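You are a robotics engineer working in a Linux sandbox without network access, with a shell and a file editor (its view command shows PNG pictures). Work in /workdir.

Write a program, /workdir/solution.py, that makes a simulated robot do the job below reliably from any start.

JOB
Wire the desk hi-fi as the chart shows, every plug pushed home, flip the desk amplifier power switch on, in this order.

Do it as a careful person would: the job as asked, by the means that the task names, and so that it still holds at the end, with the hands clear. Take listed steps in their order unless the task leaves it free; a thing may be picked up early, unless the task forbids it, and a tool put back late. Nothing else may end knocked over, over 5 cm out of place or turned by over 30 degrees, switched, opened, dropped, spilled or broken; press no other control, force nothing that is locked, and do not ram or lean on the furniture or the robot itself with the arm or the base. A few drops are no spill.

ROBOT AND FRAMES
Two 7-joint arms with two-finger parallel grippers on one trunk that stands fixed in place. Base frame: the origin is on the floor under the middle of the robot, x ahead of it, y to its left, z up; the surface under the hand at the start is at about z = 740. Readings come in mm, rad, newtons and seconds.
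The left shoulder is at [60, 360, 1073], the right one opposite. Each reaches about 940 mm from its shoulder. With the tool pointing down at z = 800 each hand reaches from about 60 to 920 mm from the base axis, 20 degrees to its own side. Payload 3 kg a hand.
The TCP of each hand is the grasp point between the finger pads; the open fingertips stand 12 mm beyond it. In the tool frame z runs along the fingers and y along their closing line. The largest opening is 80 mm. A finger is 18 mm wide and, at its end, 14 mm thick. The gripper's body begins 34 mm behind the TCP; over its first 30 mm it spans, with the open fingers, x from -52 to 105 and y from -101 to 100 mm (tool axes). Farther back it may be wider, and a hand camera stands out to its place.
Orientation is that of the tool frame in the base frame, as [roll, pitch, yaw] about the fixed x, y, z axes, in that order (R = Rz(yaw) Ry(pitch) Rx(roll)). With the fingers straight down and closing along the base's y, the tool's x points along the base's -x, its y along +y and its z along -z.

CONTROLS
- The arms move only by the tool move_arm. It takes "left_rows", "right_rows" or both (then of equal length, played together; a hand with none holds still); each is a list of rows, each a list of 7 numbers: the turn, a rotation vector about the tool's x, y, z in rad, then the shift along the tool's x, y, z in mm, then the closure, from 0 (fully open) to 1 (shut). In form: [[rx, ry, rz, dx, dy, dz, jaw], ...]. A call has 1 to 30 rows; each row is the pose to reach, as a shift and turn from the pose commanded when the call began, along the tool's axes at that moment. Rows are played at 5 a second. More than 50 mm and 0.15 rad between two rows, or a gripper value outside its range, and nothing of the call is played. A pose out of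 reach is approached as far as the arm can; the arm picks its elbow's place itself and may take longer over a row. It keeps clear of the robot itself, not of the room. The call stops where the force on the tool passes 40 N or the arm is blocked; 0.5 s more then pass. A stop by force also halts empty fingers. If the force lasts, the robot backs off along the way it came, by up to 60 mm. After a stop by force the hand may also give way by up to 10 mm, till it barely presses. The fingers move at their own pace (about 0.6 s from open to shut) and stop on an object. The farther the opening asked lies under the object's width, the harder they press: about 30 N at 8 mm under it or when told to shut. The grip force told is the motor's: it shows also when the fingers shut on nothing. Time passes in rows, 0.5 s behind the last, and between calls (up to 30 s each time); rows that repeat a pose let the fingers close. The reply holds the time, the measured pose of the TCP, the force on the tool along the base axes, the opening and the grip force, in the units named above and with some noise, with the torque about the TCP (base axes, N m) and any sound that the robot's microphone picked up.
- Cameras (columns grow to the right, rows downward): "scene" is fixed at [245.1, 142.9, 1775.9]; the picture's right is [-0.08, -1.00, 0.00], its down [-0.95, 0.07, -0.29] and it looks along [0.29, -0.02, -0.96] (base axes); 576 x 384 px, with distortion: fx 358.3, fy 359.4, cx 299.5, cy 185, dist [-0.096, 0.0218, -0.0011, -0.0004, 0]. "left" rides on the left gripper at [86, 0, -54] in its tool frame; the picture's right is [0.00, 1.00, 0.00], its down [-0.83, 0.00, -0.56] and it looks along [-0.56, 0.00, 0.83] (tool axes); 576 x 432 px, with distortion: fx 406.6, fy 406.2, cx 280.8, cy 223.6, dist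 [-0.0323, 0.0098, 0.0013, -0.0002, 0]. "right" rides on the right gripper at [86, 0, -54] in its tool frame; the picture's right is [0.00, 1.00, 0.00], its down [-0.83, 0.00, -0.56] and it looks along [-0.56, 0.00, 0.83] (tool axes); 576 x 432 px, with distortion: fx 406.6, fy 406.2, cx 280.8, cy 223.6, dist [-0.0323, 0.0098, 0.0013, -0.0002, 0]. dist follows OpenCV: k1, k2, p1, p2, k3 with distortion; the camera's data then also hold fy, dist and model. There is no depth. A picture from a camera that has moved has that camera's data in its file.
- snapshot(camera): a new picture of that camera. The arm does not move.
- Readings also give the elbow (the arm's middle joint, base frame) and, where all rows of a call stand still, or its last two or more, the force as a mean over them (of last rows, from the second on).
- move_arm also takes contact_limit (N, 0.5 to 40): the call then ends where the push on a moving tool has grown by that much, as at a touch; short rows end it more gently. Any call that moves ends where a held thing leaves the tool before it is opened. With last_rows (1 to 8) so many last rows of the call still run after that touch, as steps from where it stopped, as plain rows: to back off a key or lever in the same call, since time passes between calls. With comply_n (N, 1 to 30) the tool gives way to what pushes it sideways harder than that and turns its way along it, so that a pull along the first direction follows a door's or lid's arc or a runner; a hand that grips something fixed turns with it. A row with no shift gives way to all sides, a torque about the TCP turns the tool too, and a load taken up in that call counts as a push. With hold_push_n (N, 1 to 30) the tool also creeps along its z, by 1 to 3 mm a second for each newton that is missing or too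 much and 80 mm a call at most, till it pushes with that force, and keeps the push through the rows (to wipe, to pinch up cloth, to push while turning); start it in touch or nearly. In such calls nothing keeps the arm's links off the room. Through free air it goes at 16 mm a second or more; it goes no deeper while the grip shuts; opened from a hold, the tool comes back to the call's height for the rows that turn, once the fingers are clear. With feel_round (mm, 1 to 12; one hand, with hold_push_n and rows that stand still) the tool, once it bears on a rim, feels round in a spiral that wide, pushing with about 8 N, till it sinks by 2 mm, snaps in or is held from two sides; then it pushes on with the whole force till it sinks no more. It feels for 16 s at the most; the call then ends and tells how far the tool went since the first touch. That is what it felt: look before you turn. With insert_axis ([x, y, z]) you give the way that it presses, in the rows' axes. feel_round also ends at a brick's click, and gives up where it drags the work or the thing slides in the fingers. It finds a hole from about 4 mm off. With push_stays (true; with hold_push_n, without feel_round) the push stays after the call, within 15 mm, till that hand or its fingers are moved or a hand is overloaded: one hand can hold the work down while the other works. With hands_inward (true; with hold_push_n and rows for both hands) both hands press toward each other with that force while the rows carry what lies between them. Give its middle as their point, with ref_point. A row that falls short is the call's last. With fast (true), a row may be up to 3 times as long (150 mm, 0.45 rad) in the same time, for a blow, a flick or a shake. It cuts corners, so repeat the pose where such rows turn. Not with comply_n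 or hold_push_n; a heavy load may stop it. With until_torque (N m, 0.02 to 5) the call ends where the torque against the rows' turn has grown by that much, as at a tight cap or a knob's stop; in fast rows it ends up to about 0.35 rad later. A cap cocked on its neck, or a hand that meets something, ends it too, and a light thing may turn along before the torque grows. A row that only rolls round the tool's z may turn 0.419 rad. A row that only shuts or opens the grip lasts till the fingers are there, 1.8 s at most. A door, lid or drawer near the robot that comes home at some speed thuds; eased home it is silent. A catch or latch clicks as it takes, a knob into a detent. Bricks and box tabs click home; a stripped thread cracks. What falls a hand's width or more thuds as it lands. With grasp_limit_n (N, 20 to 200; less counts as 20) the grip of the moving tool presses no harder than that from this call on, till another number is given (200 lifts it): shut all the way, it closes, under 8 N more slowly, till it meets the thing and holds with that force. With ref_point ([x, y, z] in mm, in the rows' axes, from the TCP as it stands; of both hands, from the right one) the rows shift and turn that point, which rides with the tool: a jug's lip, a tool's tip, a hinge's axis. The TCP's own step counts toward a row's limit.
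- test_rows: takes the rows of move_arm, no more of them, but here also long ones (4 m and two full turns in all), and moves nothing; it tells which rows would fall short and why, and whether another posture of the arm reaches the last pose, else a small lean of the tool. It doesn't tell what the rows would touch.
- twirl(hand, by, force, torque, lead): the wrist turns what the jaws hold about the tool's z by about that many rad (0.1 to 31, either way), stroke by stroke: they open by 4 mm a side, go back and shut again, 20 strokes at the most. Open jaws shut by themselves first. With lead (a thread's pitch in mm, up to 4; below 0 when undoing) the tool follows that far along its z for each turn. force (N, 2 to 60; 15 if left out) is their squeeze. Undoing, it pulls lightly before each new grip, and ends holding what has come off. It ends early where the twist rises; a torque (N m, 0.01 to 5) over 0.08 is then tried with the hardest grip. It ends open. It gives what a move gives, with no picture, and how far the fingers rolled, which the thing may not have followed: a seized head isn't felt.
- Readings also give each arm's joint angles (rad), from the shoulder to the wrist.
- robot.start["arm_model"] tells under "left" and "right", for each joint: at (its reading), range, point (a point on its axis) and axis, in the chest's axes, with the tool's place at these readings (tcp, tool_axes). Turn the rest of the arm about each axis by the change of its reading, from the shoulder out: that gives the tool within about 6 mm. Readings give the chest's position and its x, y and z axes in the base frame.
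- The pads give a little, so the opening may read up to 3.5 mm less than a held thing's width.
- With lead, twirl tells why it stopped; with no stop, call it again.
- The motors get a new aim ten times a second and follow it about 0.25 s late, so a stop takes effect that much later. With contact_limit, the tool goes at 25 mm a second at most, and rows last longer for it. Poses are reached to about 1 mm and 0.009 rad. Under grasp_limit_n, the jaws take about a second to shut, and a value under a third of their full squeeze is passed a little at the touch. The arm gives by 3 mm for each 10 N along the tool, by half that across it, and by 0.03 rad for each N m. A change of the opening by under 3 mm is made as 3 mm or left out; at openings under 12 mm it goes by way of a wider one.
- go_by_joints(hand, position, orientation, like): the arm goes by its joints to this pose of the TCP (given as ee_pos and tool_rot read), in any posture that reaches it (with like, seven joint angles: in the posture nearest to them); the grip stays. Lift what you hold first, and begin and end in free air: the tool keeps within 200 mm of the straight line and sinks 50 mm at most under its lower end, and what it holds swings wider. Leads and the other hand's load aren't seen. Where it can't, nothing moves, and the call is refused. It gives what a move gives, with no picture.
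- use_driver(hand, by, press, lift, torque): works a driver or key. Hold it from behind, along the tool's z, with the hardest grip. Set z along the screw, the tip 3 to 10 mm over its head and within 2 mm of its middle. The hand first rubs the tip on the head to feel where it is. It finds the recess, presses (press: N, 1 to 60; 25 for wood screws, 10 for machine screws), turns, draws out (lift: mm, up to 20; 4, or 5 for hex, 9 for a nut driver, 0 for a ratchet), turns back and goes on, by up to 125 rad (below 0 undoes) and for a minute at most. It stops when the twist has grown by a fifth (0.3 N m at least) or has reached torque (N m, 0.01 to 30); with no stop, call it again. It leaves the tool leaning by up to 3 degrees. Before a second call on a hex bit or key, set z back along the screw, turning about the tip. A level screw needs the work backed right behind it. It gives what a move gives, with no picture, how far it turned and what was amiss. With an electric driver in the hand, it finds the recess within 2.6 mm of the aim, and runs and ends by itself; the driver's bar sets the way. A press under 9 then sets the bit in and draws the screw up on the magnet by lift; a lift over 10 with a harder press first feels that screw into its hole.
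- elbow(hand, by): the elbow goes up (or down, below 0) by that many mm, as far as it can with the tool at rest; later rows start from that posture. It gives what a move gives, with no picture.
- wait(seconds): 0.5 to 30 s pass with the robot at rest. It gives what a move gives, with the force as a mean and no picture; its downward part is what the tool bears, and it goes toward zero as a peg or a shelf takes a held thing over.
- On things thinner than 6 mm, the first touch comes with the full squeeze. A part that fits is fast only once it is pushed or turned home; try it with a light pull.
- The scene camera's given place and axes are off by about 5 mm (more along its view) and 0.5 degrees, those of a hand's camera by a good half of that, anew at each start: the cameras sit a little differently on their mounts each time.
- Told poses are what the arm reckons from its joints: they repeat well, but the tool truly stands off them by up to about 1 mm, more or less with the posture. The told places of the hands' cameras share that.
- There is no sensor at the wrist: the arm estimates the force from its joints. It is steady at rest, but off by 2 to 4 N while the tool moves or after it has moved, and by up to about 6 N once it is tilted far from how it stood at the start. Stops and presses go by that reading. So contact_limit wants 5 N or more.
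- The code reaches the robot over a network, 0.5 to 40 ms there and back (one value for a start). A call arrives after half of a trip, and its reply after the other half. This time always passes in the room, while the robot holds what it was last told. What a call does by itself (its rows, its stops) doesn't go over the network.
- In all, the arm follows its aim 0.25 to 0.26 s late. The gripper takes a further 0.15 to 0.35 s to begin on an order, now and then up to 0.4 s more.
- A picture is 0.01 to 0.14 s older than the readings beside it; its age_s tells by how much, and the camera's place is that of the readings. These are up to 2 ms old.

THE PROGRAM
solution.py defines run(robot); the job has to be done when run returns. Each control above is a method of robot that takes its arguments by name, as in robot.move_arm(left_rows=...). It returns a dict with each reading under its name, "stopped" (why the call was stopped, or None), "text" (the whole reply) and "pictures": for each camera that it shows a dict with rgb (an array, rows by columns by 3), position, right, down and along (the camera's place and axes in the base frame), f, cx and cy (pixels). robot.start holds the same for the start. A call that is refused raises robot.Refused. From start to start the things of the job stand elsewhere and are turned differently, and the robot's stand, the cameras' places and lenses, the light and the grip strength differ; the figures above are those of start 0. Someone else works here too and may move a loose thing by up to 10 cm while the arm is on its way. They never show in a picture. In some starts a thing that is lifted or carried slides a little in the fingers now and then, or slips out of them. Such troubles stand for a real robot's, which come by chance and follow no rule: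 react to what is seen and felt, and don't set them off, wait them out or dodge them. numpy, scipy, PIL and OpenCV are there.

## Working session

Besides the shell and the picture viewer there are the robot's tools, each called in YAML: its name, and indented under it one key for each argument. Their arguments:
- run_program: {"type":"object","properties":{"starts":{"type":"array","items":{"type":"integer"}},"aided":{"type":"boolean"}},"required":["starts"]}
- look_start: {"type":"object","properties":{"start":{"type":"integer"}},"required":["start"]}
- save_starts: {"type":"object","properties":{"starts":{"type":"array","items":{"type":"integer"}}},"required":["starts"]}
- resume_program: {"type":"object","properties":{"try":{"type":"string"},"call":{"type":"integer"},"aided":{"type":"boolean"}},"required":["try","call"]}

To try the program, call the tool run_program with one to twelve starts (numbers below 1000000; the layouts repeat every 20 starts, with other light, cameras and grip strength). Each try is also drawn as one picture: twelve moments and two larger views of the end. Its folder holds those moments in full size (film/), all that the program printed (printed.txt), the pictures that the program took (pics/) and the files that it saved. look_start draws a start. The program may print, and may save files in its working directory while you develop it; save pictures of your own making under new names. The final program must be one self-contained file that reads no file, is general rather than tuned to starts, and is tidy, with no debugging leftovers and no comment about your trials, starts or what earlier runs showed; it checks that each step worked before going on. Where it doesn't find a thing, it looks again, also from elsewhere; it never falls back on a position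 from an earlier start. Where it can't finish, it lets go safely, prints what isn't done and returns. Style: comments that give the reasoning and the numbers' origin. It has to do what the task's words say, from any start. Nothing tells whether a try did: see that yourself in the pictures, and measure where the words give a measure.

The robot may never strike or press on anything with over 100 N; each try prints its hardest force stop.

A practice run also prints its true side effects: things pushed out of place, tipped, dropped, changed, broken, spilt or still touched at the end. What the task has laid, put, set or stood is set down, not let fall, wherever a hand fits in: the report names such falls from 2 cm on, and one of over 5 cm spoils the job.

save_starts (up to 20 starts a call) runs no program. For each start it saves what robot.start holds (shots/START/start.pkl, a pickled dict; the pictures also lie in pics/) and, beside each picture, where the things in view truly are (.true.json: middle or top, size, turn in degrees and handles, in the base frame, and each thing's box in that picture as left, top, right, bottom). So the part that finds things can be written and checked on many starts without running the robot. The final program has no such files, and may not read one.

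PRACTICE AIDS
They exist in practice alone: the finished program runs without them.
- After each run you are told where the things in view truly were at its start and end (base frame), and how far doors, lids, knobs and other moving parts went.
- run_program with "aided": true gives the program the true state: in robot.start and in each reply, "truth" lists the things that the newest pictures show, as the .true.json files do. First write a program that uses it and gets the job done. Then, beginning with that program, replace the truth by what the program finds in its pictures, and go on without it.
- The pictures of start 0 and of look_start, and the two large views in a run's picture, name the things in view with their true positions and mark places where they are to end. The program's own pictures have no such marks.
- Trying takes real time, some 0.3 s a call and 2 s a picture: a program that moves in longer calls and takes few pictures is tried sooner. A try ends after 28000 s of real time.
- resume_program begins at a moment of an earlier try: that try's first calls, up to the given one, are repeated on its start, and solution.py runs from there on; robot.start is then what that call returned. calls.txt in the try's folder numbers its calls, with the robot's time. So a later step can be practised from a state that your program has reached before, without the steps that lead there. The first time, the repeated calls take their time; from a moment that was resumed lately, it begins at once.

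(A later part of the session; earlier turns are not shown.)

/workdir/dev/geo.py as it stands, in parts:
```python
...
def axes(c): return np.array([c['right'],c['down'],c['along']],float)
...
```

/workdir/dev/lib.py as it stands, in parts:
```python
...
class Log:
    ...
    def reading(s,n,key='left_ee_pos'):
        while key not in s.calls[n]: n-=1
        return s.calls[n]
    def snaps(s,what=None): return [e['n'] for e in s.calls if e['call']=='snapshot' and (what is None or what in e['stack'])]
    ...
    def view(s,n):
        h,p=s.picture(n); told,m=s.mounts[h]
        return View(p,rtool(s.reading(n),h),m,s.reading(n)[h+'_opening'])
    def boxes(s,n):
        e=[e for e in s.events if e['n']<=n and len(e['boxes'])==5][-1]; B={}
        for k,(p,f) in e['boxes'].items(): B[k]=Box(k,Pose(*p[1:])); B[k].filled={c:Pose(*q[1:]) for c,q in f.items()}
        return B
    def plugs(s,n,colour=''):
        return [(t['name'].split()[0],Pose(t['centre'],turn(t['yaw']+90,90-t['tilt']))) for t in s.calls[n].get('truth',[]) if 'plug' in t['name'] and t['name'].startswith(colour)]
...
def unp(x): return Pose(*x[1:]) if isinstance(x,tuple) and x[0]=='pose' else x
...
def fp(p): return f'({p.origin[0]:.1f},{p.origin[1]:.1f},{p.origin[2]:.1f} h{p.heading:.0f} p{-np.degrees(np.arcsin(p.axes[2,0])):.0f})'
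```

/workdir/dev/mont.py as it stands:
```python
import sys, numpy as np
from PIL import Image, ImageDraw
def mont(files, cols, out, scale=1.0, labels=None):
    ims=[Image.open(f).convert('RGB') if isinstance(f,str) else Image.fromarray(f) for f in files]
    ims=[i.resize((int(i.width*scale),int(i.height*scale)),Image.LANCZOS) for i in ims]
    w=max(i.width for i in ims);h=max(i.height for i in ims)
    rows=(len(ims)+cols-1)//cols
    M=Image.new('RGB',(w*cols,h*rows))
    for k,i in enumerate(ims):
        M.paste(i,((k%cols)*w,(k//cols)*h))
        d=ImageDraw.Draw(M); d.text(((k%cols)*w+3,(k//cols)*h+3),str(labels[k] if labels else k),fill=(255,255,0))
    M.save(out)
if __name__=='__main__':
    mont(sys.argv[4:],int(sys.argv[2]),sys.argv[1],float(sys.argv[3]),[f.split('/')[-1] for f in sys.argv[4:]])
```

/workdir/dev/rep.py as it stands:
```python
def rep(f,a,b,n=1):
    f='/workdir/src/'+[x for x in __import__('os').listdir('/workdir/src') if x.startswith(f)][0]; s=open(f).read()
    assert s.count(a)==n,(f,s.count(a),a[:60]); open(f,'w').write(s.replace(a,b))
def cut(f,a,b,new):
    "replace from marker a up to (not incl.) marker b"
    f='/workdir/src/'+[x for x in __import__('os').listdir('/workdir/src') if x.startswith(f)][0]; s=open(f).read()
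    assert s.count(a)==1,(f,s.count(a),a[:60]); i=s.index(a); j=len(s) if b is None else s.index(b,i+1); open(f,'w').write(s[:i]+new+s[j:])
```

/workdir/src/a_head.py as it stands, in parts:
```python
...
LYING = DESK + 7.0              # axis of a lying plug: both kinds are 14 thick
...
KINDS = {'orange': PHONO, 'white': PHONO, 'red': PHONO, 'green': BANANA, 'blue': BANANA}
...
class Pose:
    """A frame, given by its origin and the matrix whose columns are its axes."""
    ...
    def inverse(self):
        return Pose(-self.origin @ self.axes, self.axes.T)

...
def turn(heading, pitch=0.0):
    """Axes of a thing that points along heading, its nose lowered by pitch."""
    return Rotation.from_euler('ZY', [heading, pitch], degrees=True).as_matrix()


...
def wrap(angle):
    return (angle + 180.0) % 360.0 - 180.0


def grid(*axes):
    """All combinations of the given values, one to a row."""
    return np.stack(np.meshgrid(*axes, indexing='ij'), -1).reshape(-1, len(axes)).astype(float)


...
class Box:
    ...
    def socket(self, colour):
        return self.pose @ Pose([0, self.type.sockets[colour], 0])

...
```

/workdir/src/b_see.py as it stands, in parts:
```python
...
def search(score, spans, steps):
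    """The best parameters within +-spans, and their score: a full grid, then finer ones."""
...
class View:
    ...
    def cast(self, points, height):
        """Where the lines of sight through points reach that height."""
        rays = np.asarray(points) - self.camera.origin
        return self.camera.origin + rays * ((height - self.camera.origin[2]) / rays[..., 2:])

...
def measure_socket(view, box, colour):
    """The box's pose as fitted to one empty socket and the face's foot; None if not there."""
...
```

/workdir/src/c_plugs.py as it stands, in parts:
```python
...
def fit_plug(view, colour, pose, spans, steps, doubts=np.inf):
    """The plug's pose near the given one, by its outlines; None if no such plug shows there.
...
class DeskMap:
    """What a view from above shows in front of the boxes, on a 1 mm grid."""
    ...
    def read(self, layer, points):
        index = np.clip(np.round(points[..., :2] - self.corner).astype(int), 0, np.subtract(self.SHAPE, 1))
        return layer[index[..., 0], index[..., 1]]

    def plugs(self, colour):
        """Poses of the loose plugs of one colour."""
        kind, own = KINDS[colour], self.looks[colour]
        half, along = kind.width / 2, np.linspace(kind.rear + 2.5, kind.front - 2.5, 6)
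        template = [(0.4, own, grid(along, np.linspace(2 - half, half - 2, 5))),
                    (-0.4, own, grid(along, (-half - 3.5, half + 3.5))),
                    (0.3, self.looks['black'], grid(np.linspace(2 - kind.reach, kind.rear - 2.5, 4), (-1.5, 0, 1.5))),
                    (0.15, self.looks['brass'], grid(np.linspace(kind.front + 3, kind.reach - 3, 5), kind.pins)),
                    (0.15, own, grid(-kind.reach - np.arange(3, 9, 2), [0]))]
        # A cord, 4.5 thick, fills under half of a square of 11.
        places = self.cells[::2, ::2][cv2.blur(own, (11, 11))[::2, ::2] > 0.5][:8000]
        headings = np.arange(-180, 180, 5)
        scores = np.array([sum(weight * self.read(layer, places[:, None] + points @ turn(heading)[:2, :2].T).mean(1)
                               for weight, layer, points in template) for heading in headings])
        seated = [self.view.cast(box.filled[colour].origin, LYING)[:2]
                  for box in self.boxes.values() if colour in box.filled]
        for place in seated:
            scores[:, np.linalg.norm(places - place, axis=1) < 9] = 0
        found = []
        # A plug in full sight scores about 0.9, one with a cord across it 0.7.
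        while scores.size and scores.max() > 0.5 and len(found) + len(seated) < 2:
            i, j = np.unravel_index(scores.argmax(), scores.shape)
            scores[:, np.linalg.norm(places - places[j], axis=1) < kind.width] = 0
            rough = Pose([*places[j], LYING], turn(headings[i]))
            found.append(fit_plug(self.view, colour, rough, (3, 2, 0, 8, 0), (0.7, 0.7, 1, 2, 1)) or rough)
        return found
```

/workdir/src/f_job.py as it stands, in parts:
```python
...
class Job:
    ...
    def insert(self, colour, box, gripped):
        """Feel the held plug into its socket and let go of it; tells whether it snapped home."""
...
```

View /workdir/view/a.png

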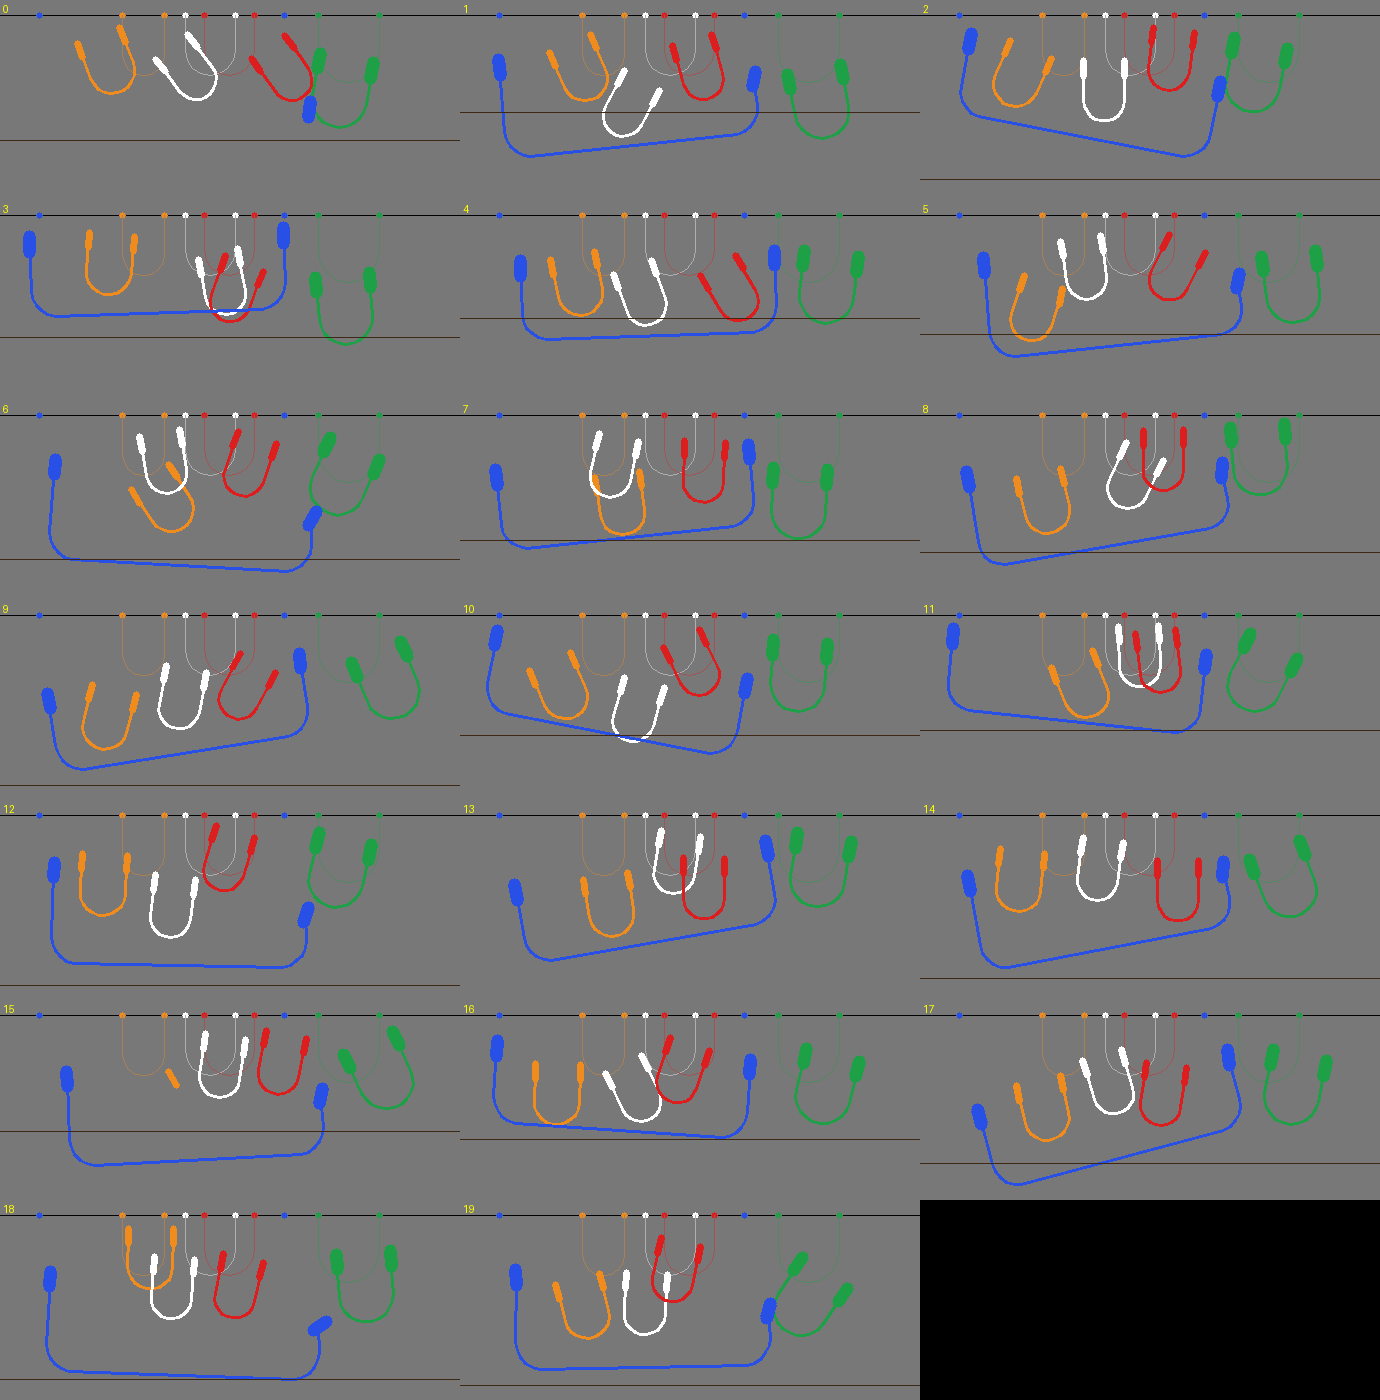

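```bash
cd /workdir && cat > /tmp/ins.py <<'E'
import sys
exec(open('/workdir/dev/lib.py').read())
for r in sorted(glob.glob('runs/'+sys.argv[1]+'*')):
    L=Log(r[5:]); last=max(e['n'] for e in L.calls if 'truth' in e)
    for e in L.events:
        if e['event']!='push' : continue
        n=e['n']; c=L.calls[n]
        if 'feel_round' not in c['args']: continue
        seat=unp(e['args'][0]); B=L.boxes(n)
        col,box=min(((k,b) for b in B.values() for k in b.type.sockets),key=lambda s:np.linalg.norm(s[1].seat(s[0]).origin-seat.origin))
        kd=KINDS[col]; h=e['side']
        near=lambda n,o:min((p for _,p in L.plugs(n,col)),key=lambda p:np.linalg.norm(p.origin-o),default=None)
        p0=near(n-1,seat.origin); p1=near(n,seat.origin)
        if p0 is None or p1 is None: continue
        if p0.axes[0,0]<0: continue
        # true seat: where the plug is at the next snap-home
        nxt=[f['n'] for f in L.events if f['event']=='push' and f['n']>=n and f['out'] and np.linalg.norm(unp(f['args'][0]).origin-seat.origin)<8]
        ts=near(nxt[0],seat.origin) if nxt else None
        tip=p0([kd.reach,0,0]); ref=ts([kd.seat+3,0,0]) if ts else seat([kd.seat,0,0])
        d=(tip-[ref[0],ref[1],776])@seat.axes
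        went=re.search(r'touch: (\[.*\])',c['text'])
        if len(sys.argv)>2 and e['out']: continue
        print(r[9:],n,h[0],col[0],box.name[:4],'OK ' if e['out'] else 'NO ',f"tip {d[1]:+.1f} {d[2]:+.1f} pitch {-np.degrees(np.arcsin(p0.axes[2,0])):+.0f} hd {wrap(p0.heading-(ts or seat).heading):+.0f} seat_dx {((ts or seat).origin-seat.origin)[0]:+.0f} dt {c['time']-L.reading(n-1)['time']:.0f}",went and went.group(1),'' if ts else '?')
E
python3 /tmp/ins.py 011; python3 - <<'E'
exec(open('/workdir/dev/lib.py').read())
L=Log('011_start7')
for n in (189,190,191): print([l for l in L.calls[n]['text'].split('\n') if not l.startswith(('left_','right_','chest'))])
E
```

```text
start0 27 l o conv OK  tip -1.0 +0.0 pitch -0 hd +0 seat_dx +1 dt 8 [10.0, 1.4, -0.3] 
start0 52 l o play OK  tip +0.4 +0.0 pitch +0 hd -1 seat_dx +1 dt 4 [7.8, -0.5, 0.0] 
start0 74 l w conv OK  tip +0.9 -1.0 pitch -0 hd +0 seat_dx +0 dt 8 [6.8, -0.6, 0.7] 
start0 99 l w ampl NO  tip -0.3 +0.0 pitch -0 hd +0 seat_dx +0 dt 3 [6.7, 4.3, 4.4] ?
start0 106 l w ampl NO  tip -0.2 +0.1 pitch -5 hd -2 seat_dx +0 dt 7 [6.7, 3.4, 6.0] ?
start0 136 l w ampl NO  tip -1.2 +0.1 pitch +2 hd -2 seat_dx +1 dt 15 [13.3, 6.5, 7.4] 
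start0 143 l w ampl NO  tip -0.1 -2.4 pitch +1 hd -2 seat_dx +1 dt 6 [12.0, 3.2, 3.6] 
start0 174 l w ampl OK  tip -0.9 -0.7 pitch +4 hd +2 seat_dx +2 dt 5 [21.0, 1.8, 0.1] 
start0 200 r r ampl NO  tip -0.3 +0.0 pitch -0 hd -1 seat_dx +1 dt 18 [3.7, -1.0, 1.7] 
start0 206 r r ampl OK  tip +1.1 -2.4 pitch +1 hd +0 seat_dx +1 dt 7 [9.2, -0.3, 2.7] 
start10 27 l o conv OK  tip +0.0 +0.0 pitch -0 hd +0 seat_dx +1 dt 4 [8.5, 0.5, -0.3] 
start10 52 l o play NO  tip +2.7 -1.0 pitch -0 hd +2 seat_dx +1 dt 18 [3.4, 1.8, 1.5] 
start10 58 l o play OK  tip +1.3 -4.0 pitch -0 hd +1 seat_dx +1 dt 8 [18.7, -1.3, 2.8] 
start10 83 l w conv OK  tip +1.0 +0.0 pitch -0 hd +0 seat_dx +0 dt 4 [7.4, -0.8, 0.0] 
start10 106 r w ampl OK  tip -1.2 -1.0 pitch +0 hd +0 seat_dx -1 dt 5 [9.7, 0.5, 1.5] 
start10 128 r r ampl OK  tip +0.4 +0.0 pitch +0 hd +1 seat_dx -1 dt 5 [7.6, -0.2, 0.4] 
start10 151 l r conv OK  tip -0.1 +3.6 pitch -6 hd +0 seat_dx +0 dt 6 [9.3, -0.4, -1.6] 
start10 200 r g ampl OK  tip +0.6 +0.0 pitch +0 hd +1 seat_dx -0 dt 5 [10.6, -0.4, 0.3] 
start10 222 r g righ OK  tip +0.2 +0.0 pitch -0 hd +1 seat_dx -1 dt 5 [11.3, -0.1, 0.4] 
start10 245 l b left OK  tip -1.9 +1.0 pitch -0 hd -2 seat_dx +2 dt 5 [11.7, 0.2, -0.1] 
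start10 268 r b ampl OK  tip +0.2 +0.0 pitch +0 hd +0 seat_dx -1 dt 5 [10.5, -0.6, 0.4] 
start13 27 l o conv OK  tip -1.0 +0.0 pitch -0 hd +0 seat_dx +1 dt 5 [8.9, 0.4, -0.2] 
start13 49 l o play OK  tip +0.0 -1.0 pitch -0 hd +0 seat_dx +2 dt 5 [8.3, -0.6, 0.7] 
start13 72 l w conv OK  tip +2.0 +1.4 pitch -1 hd +0 seat_dx +1 dt 5 [8.3, -0.9, -0.1] 
start13 98 r w ampl NO  tip -0.1 +0.0 pitch -0 hd -1 seat_dx -2 dt 18 [3.8, -0.4, 1.5] 
start13 104 r w ampl OK  tip +2.3 -3.0 pitch -0 hd +0 seat_dx -2 dt 6 [10.4, -2.7, 3.0] 
start13 137 r r ampl OK  tip -0.0 +0.0 pitch -0 hd +0 seat_dx +0 dt 5 [7.1, 0.0, -0.4] 
start13 161 l r conv OK  tip +0.0 +0.0 pitch -0 hd +0 seat_dx +1 dt 5 [6.9, -0.2, 0.1] 
start13 184 r g ampl OK  tip -0.4 +0.0 pitch -0 hd +1 seat_dx -0 dt 6 [6.5, 0.6, -0.1] 
start13 206 r g righ OK  tip -0.7 +0.0 pitch +0 hd +0 seat_dx +1 dt 5 [10.4, -0.1, -0.2] 
start13 250 l b left OK  tip +0.8 +0.0 pitch -0 hd +0 seat_dx +2 dt 5 [11.9, -0.4, 0.1] 
start13 295 r b ampl OK  tip -0.1 +0.0 pitch -0 hd +0 seat_dx +1 dt 5 [10.9, 0.2, 0.1] 
start15 27 l o conv OK  tip -4.0 +0.0 pitch -0 hd +3 seat_dx +27 dt 6 [35.7, 5.2, -1.4] 
start15 66 l o play OK  tip +1.5 +0.0 pitch -0 hd +1 seat_dx +1 dt 8 [7.6, -1.2, 1.3] 
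start15 99 l w conv OK  tip +5.3 -1.0 pitch +0 hd +0 seat_dx +8 dt 8 [16.2, -8.2, 0.0] 
start15 141 l w ampl OK  tip -0.2 +1.7 pitch -4 hd +1 seat_dx -0 dt 6 [6.8, 0.5, 0.8] 
start15 170 r r ampl OK  tip -0.3 -1.0 pitch -0 hd -1 seat_dx +1 dt 18 [7.1, 0.5, 1.8] 
start15 249 r g ampl OK  tip -0.5 -1.0 pitch -0 hd +1 seat_dx +0 dt 5 [10.8, 0.2, 0.6] 
start15 283 r g righ OK  tip -0.6 +1.0 pitch +0 hd -2 seat_dx +3 dt 6 [12.2, -2.8, 0.5] 
start4 27 l o conv OK  tip -1.1 +0.0 pitch -0 hd +0 seat_dx +3 dt 6 [12.6, 0.6, 0.8] 
start4 52 l o play OK  tip +1.4 -1.0 pitch -0 hd +1 seat_dx +2 dt 5 [8.3, -0.7, 0.6] 
start4 77 l w conv OK  tip +0.4 +0.0 pitch +0 hd -1 seat_dx +2 dt 6 [11.5, -1.2, 0.4] 
start4 103 r w ampl OK  tip +0.1 +0.4 pitch -1 hd +0 seat_dx +2 dt 4 [8.1, 0.2, -0.3] 
start4 133 r r ampl OK  tip +0.9 +0.4 pitch -1 hd +0 seat_dx +2 dt 5 [9.8, 0.2, -0.5] 
start4 159 l r conv NO  tip -0.9 +7.7 pitch -11 hd -3 seat_dx +0 dt 18 [0.4, -1.5, 0.6] ?
start4 165 l r conv NO  tip -0.1 -0.7 pitch -3 hd -1 seat_dx +0 dt 18 [3.8, 0.4, 6.5] ?
start4 171 l r conv NO  tip -2.1 +3.4 pitch -1 hd -1 seat_dx +0 dt 9 [12.7, 0.6, 0.2] ?
start4 244 l r conv NO  tip +7.6 -5.2 pitch +22 hd +15 seat_dx +0 dt 19 [6.6, -0.1, 10.4] ?
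start7 37 l w conv OK  tip +0.0 -1.0 pitch -0 hd +0 seat_dx +2 dt 5 [8.7, 0.1, 0.0] 
start7 60 r w ampl OK  tip +0.0 +0.4 pitch -1 hd +2 seat_dx +1 dt 4 [6.5, 0.8, 0.3] 
start7 96 r r ampl OK  tip +0.4 -1.0 pitch -0 hd +0 seat_dx +1 dt 4 [7.4, 0.4, 0.6] 
start7 119 l r conv OK  tip +0.6 +3.6 pitch -6 hd -1 seat_dx +2 dt 5 [9.1, 0.0, 0.2] 
start7 154 r g ampl OK  tip +0.6 +0.0 pitch -0 hd +1 seat_dx +1 dt 5 [10.1, 0.4, 0.0] 
start7 176 r g righ OK  tip +0.0 +0.5 pitch -1 hd -2 seat_dx +17 dt 8 [22.8, -3.5, 0.2] 
start7 249 l o play OK  tip +0.0 +0.0 pitch -0 hd +0 seat_dx +3 dt 9 [8.5, -1.0, 0.9] 
start7 314 l b left OK  tip -0.0 +0.0 pitch -0 hd -1 seat_dx +6 dt 6 [15.9, 0.9, 0.6] 
start7 341 r b ampl OK  tip +0.9 +0.0 pitch -0 hd +0 seat_dx +1 dt 5 [11.3, -0.5, 0.7] 
['time: 254.4', "right joints allow a turn about the tool's z of: [3.142, -5.061]"]
['time: 257.7', "right joints allow a turn about the tool's z of: [2.967, -5.061]"]
['time: 259.2', "right joints allow a turn about the tool's z of: [3.316, -5.236]"]
```

```bash
cd /workdir && cp -r src src_v11 && cat > /tmp/l.py <<'E'
exec(open('/workdir/dev/lib.py').read())
import time
# false 'empty'
for r in sorted(glob.glob('runs/011*')):
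    L=Log(r[5:])
    for e in L.events:
        if e['event']=='sticks_out' and (e['out'] is None or np.isnan(e['out'])):
            n=e['n']; col,name=e['args']; B=L.boxes(n); b=B[name]; v=L.view(n)
            p=measure_socket(v,b,col); seat=b.filled[col]
            f=fit_plug(v,col,seat@Pose([-3,0,0]),(9,3,0,3,0),(0.5,0.5,1,3,1))
            print(r,n,col,name,e['out'],p and ((p@Pose([0,b.type.sockets[col],0])).origin-b.socket(col).origin).round(1), f and seat.inverse()(f.origin).round(1),[fp(q) for _,q in L.plugs(n,col)])
E
python3 /tmp/l.py
cat > /tmp/det.py <<'E'
exec(open('/workdir/dev/lib.py').read())
import time
from multiprocessing import Pool
def one(r):
    L=Log(r[5:]); out=[]; tot=0; prev=None; t0=time.time(); k=0
    for n in L.snaps('look_down'):
        B=L.boxes(n); v=L.view(n)
        key=(tuple(v.camera.origin.round(-1)),str([fp(p) for _,p in L.plugs(n)]))
        if key==prev: continue
        prev=key; d=DeskMap(v,B); k+=1
        for c in KINDS:
            T=[p for _,p in L.plugs(n,c)]; S=d.plugs(c)
            for t in T:
                if t.origin[2]>765 or d.read(d.unseen,t(grid((-22,0,10),[0],[0]))).any(): continue
                tot+=1
                if not any(np.linalg.norm((s.origin-t.origin)[:2])<8 and abs(wrap(s.heading-t.heading))<20 for s in S): out.append(f'{r[9:]} {n} miss {c} {fp(t)} off{(t.origin-v.camera.origin)[:2].round()}')
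            for s in S:
                if not any(np.linalg.norm((s.origin-t.origin)[:2])<12 for t in T if t.origin[2]<765): out.append(f'{r[9:]} {n} FALSE {c} {fp(s)} off{(s.origin-v.camera.origin)[:2].round()} {[fp(t) for t in T if np.linalg.norm((s.origin-t.origin)[:2])<40]}')
    return out,tot,(time.time()-t0)/max(k,1)
R=[r for p in sys.argv[1:] for r in sorted(glob.glob('runs/'+p+'*'))]
for out,tot,t in Pool(4).map(one,R):
    print(tot,len(out),round(t,2)); print('\n'.join(out[:9]))
E
python3 /tmp/det.py 011; nproc
```

```text
runs/011_start15 35 orange converter nan None None ['(632.0,223.0,776.0 h-3 p-1)']
runs/011_start15 48 orange converter nan None None ['(625.0,244.0,775.0 h-10 p-3)']
47 10 0.64
start0 59 miss white (535.0,230.0,747.0 h37 p-0) off[26. 95.]
start0 81 FALSE blue (392.0,-92.0,747.0 h170 p-0) off[-108. -190.] []
start0 121 FALSE blue (392.0,-91.0,747.0 h165 p-0) off[-116. -194.] []
start0 159 FALSE blue (393.0,-91.0,747.0 h170 p-0) off[-112. -184.] []
start0 182 miss orange (527.0,89.0,747.0 h-177 p-0) off[18. 37.]
start0 182 FALSE blue (389.0,-92.0,747.0 h175 p-0) off[-120. -144.] []
start0 185 miss orange (527.0,89.0,747.0 h-177 p-0) off[-12. 144.]
start0 214 miss orange (527.0,88.0,747.0 h-172 p-0) off[20. -5.]
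start0 214 FALSE green (499.0,-113.0,747.0 h-180 p0) off[  -8. -206.] []
39 4 0.44
start10 65 FALSE blue (432.0,-143.0,747.0 h160 p-0) off[ -80. -178.] []
start10 91 FALSE green (519.0,-209.0,747.0 h165 p-0) off[  14. -208.] []
start10 136 FALSE green (516.0,-211.0,747.0 h-180 p0) off[   4. -206.] []
start10 136 FALSE blue (432.0,-145.0,747.0 h165 p-0) off[ -80. -140.] []
31 6 0.6
start13 34 FALSE blue (578.0,396.0,747.0 h-175 p0) off[-78. 178.] []
start13 83 FALSE blue (719.0,-165.0,747.0 h-15 p0) off[ 150. -212.] ['(720.0,-153.0,747.0 h10 p-0)']
start13 83 FALSE blue (675.0,-157.0,747.0 h-180 p0) off[ 106. -204.] []
start13 122 FALSE green (694.0,-209.0,747.0 h170 p-0) off[  98. -212.] []
start13 122 FALSE blue (678.0,-159.0,747.0 h-175 p0) off[  82. -162.] []
start13 146 FALSE blue (676.0,-158.0,747.0 h-180 p0) off[  48. -206.] []
59 28 0.32
start15 123 FALSE white (636.7,197.5,747.0 h-11 p-0) off[138.  47.] ['(625.0,193.0,776.0 h-11 p0)']
start15 148 FALSE white (636.4,197.3,747.0 h-8 p-0) off[135.  48.] ['(625.0,192.0,776.0 h-9 p0)']
start15 152 FALSE blue (404.0,-118.0,747.0 h165 p-0) off[ -86. -176.] []
start15 178 FALSE white (583.4,52.1,747.0 h-174 p-0) off[ 83. -97.] ['(613.0,62.0,776.0 h-1 p-1)']
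start15 181 FALSE white (634.1,207.2,747.0 h-7 p-0) off[120. 153.] ['(625.0,192.0,776.0 h-9 p0)']
start15 181 FALSE blue (402.0,-119.0,747.0 h165 p-0) off[-112. -174.] []
start15 184 FALSE white (633.3,190.8,747.0 h-10 p-0) off[103. -17.] ['(625.0,192.0,776.0 h-9 p0)']
start15 193 FALSE white (583.3,51.3,747.0 h-174 p-0) off[  81. -101.] ['(613.0,62.0,776.0 h-1 p-1)']
start15 196 FALSE white (634.3,207.6,747.0 h-7 p-0) off[119. 155.] ['(625.0,192.0,776.0 h-9 p0)']
54 28 0.22
start4 84 FALSE white (595.3,79.1,747.0 h-0 p-0) off[139.  45.] ['(584.0,76.0,776.0 h-0 p-0)']
start4 88 FALSE white (594.9,83.0,747.0 h-1 p-0) off[140.  79.] ['(584.0,76.0,776.0 h-0 p-0)']
start4 88 FALSE blue (454.0,-213.0,747.0 h-180 p0) off[  -0. -218.] []
start4 111 FALSE white (595.3,79.9,747.0 h1 p-0) off[138.  47.] ['(584.0,76.0,776.0 h-0 p-0)']
start4 115 FALSE white (594.8,86.4,747.0 h-2 p-0) off[143. 126.] ['(584.0,76.0,776.0 h-0 p-0)']
start4 118 FALSE white (592.0,96.4,747.0 h1 p-0) off[121. 234.] ['(584.0,76.0,776.0 h-0 p-0)']
start4 141 FALSE white (595.3,79.7,747.0 h1 p-0) off[139.  46.] ['(584.0,76.0,776.0 h-0 p-0)']
start4 144 FALSE white (595.7,83.9,747.0 h0 p-0) off[139.  94.] ['(584.0,76.0,776.0 h-0 p-0)']
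start4 144 FALSE blue (455.0,-214.0,747.0 h-180 p0) off[  -2. -204.] []
100 18 0.2
start7 18 FALSE blue (518.0,-156.0,747.0 h-180 p0) off[  12. -190.] []
start7 71 FALSE blue (519.0,-156.0,747.0 h-180 p0) off[  40. -168.] []
start7 77 FALSE blue (518.0,-156.0,747.0 h-180 p0) off[   0. -186.] []
start7 104 FALSE blue (518.0,-156.0,747.0 h-180 p0) off[  10. -152.] []
start7 129 miss green (512.0,-208.0,747.0 h-2 p0) off[  34. -211.]
start7 129 FALSE green (466.0,-203.0,747.0 h-180 p0) off[ -12. -206.] []
start7 135 FALSE blue (519.0,-157.0,747.0 h-180 p0) off[ -18. -182.] []
start7 161 FALSE orange (355.0,-445.0,747.0 h-85 p0) off[-130. -122.] []
start7 205 FALSE blue (518.0,-157.0,747.0 h-180 p0) off[ -18. -182.] []
2Traceback (most recent call last):
  File "/tmp/l.py", line 9, in <module>
    p=measure_socket(v,b,col); seat=b.filled[col]
                                    ~~~~~~~~^^^^^
KeyError: 'white'
```

```bash
cd /workdir && sed -i 's/seat=b.filled\[col\]/seat=b.seat(col)/' /tmp/l.py && python3 /tmp/l.py; cat > /tmp/e.py <<'E'
exec(open('/workdir/dev/rep.py').read())
cut('c','    def plugs(self, colour):',None,'''    def shows(self, plug):
        return not self.read(self.unseen, plug(grid((-24, -12, 0, 12), (-6, 6), [0]))).any()

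    def plugs(self, colour):
        """Poses of the loose plugs of one colour, the surest first."""
        kind, own = KINDS[colour], self.looks[colour]
        half, along = kind.width / 2, np.linspace(kind.rear + 2.5, kind.front - 2.5, 6)
        template = [(own, grid(along, np.linspace(2 - half, half - 2, 5))),                     # body
                    (own, grid(along, (-half - 3.5, half + 3.5))),                              # beside it
                    (self.looks['black'], grid(np.linspace(2 - kind.reach, kind.rear - 2.5, 4), (-1.5, 0, 1.5))),
                    (self.looks['brass'], grid(np.linspace(kind.front + 3, kind.reach - 3, 5), kind.pins)),
                    (own, grid(-kind.reach - np.arange(3, 9, 2), [0]))]                         # cord
        # A cord, 4.5 thick, fills 0.4 of a square of 11.
        places = self.cells[::2, ::2][cv2.blur(own, (11, 11))[::2, ::2] > 0.42][:8000]
        headings = np.arange(-180, 180, 5)
        body, beside, relief, brass, cord = np.array(
            [[self.read(layer, places[:, None] + points @ turn(heading)[:2, :2].T).mean(1) for heading in headings]
             for layer, points in template])
        scores = (0.4 * (body - beside) + 0.3 * relief + 0.15 * (brass + cord)) * (body > 0.5)
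        # Plugs in sockets stand 29 higher, and so seem further off. They are wiped out with those found.
        known = [Pose(self.view.cast(box.filled[colour].origin, LYING), box.filled[colour].axes)
                 for box in self.boxes.values() if colour in box.filled]
        found = []
        while scores.size and len(known) + len(found) < 2:
            for plug in known + found:
                x, y, _ = plug.inverse()(np.insert(places, 2, LYING, 1)).T
                scores[:, (abs(x + 15) < 40) & (abs(y) < half + 3)] = 0
            i, j = np.unravel_index(scores.argmax(), scores.shape)
            if scores[i, j] < 0.5:      # a plug in full sight scores about 0.9, one with a cord across it 0.7
                break
            rough = Pose([*places[j], LYING], turn(headings[i]))
            found.append(fit_plug(self.view, colour, rough, (3, 2, 0, 8, 0), (0.7, 0.7, 1, 2, 1)) or rough)
            found[-1].dbg = np.round([a[i, j] for a in (scores, body, beside, relief, brass, cord)], 2)
        return [plug for plug in found if self.shows(plug)]

    def cord(self, colour, plug, length):
        """Poses along a plug's cord, 5 apart and pointing towards the plug.

        The best hundred courses are followed at once, which carries over where leads cross it.
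        """
        own = cv2.GaussianBlur(self.looks[colour], (0, 0), 1.5)
        courses, scores = np.array([[[*plug([-KINDS[colour].reach, 0, 0])[:2], plug.heading]]]), np.zeros(1)
        for _ in range(length // 5):
            index, bend = grid(range(len(courses)), (-16, -8, 0, 8, 16)).T
            courses = courses[index.astype(int)]
            heading = np.radians(courses[:, -1, 2] + bend)
            points = courses[:, -1, :2] - 5 * np.c_[np.cos(heading), np.sin(heading)]
            scores = scores[index.astype(int)] + self.read(own, points) - (bend / 40) ** 2
            best = np.argsort(-scores)[:100]
            courses, scores = np.hstack([courses, np.c_[points, np.degrees(heading)][:, None]])[best], scores[best]
        return [Pose([x, y, LYING], turn(heading)) for x, y, heading in courses[0]]


''')
E
python3 /tmp/e.py; sed -i 's/FALSE {c} {fp(s)}/FALSE {c} {fp(s)} {s.dbg}/; s/d.read(d.unseen,t(grid((-22,0,10),\[0\],\[0\]))).any()/not d.shows(t)/; s/Pool(4)/Pool(2)/' /tmp/det.py; sed -i "s/            for s in S:/            for s in S:\n                if s.dbg[0]<.6: out.append(f'{r[9:]} {n} low {c} {fp(s)} {s.dbg}')\n                if c=='white' and any(np.linalg.norm((s.origin-v.cast(t.origin,747))[:2])<12 for t in T if t.origin[2]>765): continue/" /tmp/det.py; python3 /tmp/det.py 011 009
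```

```text
runs/011_start15 35 orange converter nan None None ['(632.0,223.0,776.0 h-3 p-1)']
runs/011_start15 48 orange converter nan None None ['(625.0,244.0,775.0 h-10 p-3)']
runs/011_start15 103 white converter None [  5.8 -15.2   0. ] [ 6.5 -3.4  0. ] ['(625.0,193.0,776.0 h-11 p0)', '(529.0,76.0,747.0 h-49 p0)']
runs/011_start4 81 white converter None [ 6.3 -2.2  0. ] [-1.  -0.8  0. ] ['(584.0,76.0,776.0 h-0 p-0)', '(546.0,18.0,747.0 h6 p-0)']
runs/011_start4 177 red converter None [-0.1 -3.6  0. ] None ['(566.0,29.0,751.0 h-8 p24)', '(584.0,-77.0,776.0 h0 p-1)']
runs/011_start7 184 green right speaker nan None None ['(638.0,-220.0,776.0 h-0 p-0)', '(634.0,-363.0,776.0 h-6 p0)']
runs/011_start7 278 orange converter None [0.6 8.2 0. ] [-0.5  0.7  0. ] ['(634.0,122.0,776.0 h180 p-0)', '(634.0,210.0,776.0 h1 p-0)']
45 4 0.29
start0 59 miss white (535.0,230.0,747.0 h37 p-0) off[26. 95.]
start0 182 miss orange (527.0,89.0,747.0 h-177 p-0) off[18. 37.]
start0 185 miss orange (527.0,89.0,747.0 h-177 p-0) off[-12. 144.]
start0 214 miss orange (527.0,88.0,747.0 h-172 p-0) off[20. -5.]
38 0 0.23

30 0 0.3

59 7 0.18
start15 181 miss red (582.0,19.0,747.0 h-56 p0) off[ 68. -36.]
start15 196 miss red (582.0,19.0,747.0 h-56 p0) off[ 67. -34.]
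start15 230 miss red (582.0,19.0,747.0 h-56 p0) off[67. -3.]
start15 263 miss red (582.0,19.0,747.0 h-56 p0) off[68. -3.]
start15 268 low red (580.0,21.0,747.0 h115 p-0) [0.56 0.82 0.   0.77 0.   0.  ]
start15 297 miss red (582.0,19.0,747.0 h-56 p0) off[68. -2.]
start15 317 miss red (582.0,19.0,747.0 h-56 p0) off[68. -2.]
53 5 0.22
start4 34 low white (448.8,140.1,747.0 h19 p-0) [0.53 0.53 0.   0.4  0.65 0.67]
start4 183 miss red (566.0,29.0,751.0 h-8 p24) off[109.  39.]
start4 195 miss red (566.0,29.0,751.0 h-8 p24) off[109.  43.]
start4 258 miss red (534.0,33.0,751.0 h7 p24) off[77.  4.]
start4 261 miss red (534.0,33.0,751.0 h7 p24) off[77. 48.]
95 2 0.21
start7 256 miss orange (553.0,56.0,751.0 h104 p3) off[  45. -109.]
start7 259 miss orange (553.0,56.0,751.0 h104 p3) off[16. -1.]
84 18 0.24
start10 33 low white (478.0,122.0,747.0 h-20 p0) [0.59 0.55 0.   0.79 0.9  0.  ]
start10 199 FALSE orange (615.4,101.1,747.0 h-46 p-0) [0.97 1.   0.   0.97 0.84 1.  ] off[120. -57.] ['(606.0,106.0,772.0 h-47 p3)', '(631.0,129.0,774.0 h-9 p-4)']
start10 202 FALSE orange (614.9,99.8,747.0 h-46 p-0) [0.96 1.   0.   0.99 0.75 1.  ] off[109. -70.] ['(606.0,106.0,772.0 h-47 p3)', '(631.0,129.0,774.0 h-9 p-4)']
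start10 205 FALSE orange (614.1,113.5,747.0 h-48 p-0) [0.99 1.   0.   0.99 0.96 1.  ] off[113.  80.] ['(606.0,106.0,772.0 h-47 p3)', '(631.0,129.0,774.0 h-9 p-4)']
start10 207 FALSE orange (618.2,104.3,747.0 h-48 p-0) [0.98 1.   0.   0.98 0.88 1.  ] off[153. -22.] ['(606.0,106.0,772.0 h-47 p3)', '(631.0,129.0,774.0 h-9 p-4)']
start10 207 FALSE orange (351.7,6.5,747.0 h87 p-0) [0.75 0.98 0.01 0.48 0.46 1.  ] off[-114. -120.] []
start10 232 FALSE orange (616.2,113.7,747.0 h-47 p-0) [0.99 1.   0.   0.97 1.   1.  ] off[113. 115.] ['(607.0,102.0,771.0 h-48 p5)', '(631.0,126.0,775.0 h-7 p-4)']
start10 255 FALSE orange (614.4,95.7,747.0 h-46 p-0) [0.93 1.   0.   0.94 0.65 1.  ] off[103. -73.] ['(607.0,102.0,771.0 h-48 p5)', '(631.0,126.0,775.0 h-7 p-4)']
start10 285 FALSE orange (614.3,111.6,747.0 h-46 p-0) [0.99 1.   0.   0.98 1.   1.  ] off[105. 112.] ['(607.0,102.0,771.0 h-48 p5)', '(631.0,126.0,775.0 h-7 p-4)']
102 5 0.22
start4 471 miss white (554.0,56.0,749.0 h-31 p-8) off[102.  63.]
start4 492 miss white (540.0,54.0,749.0 h-22 p-8) off[88. 62.]
start4 514 miss white (504.0,60.0,749.0 h-1 p-11) off[53. 68.]
start4 530 miss white (498.0,72.0,749.0 h12 p-11) off[46. 80.]
start4 551 miss white (496.0,70.0,749.0 h9 p-9) off[46. 79.]
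```

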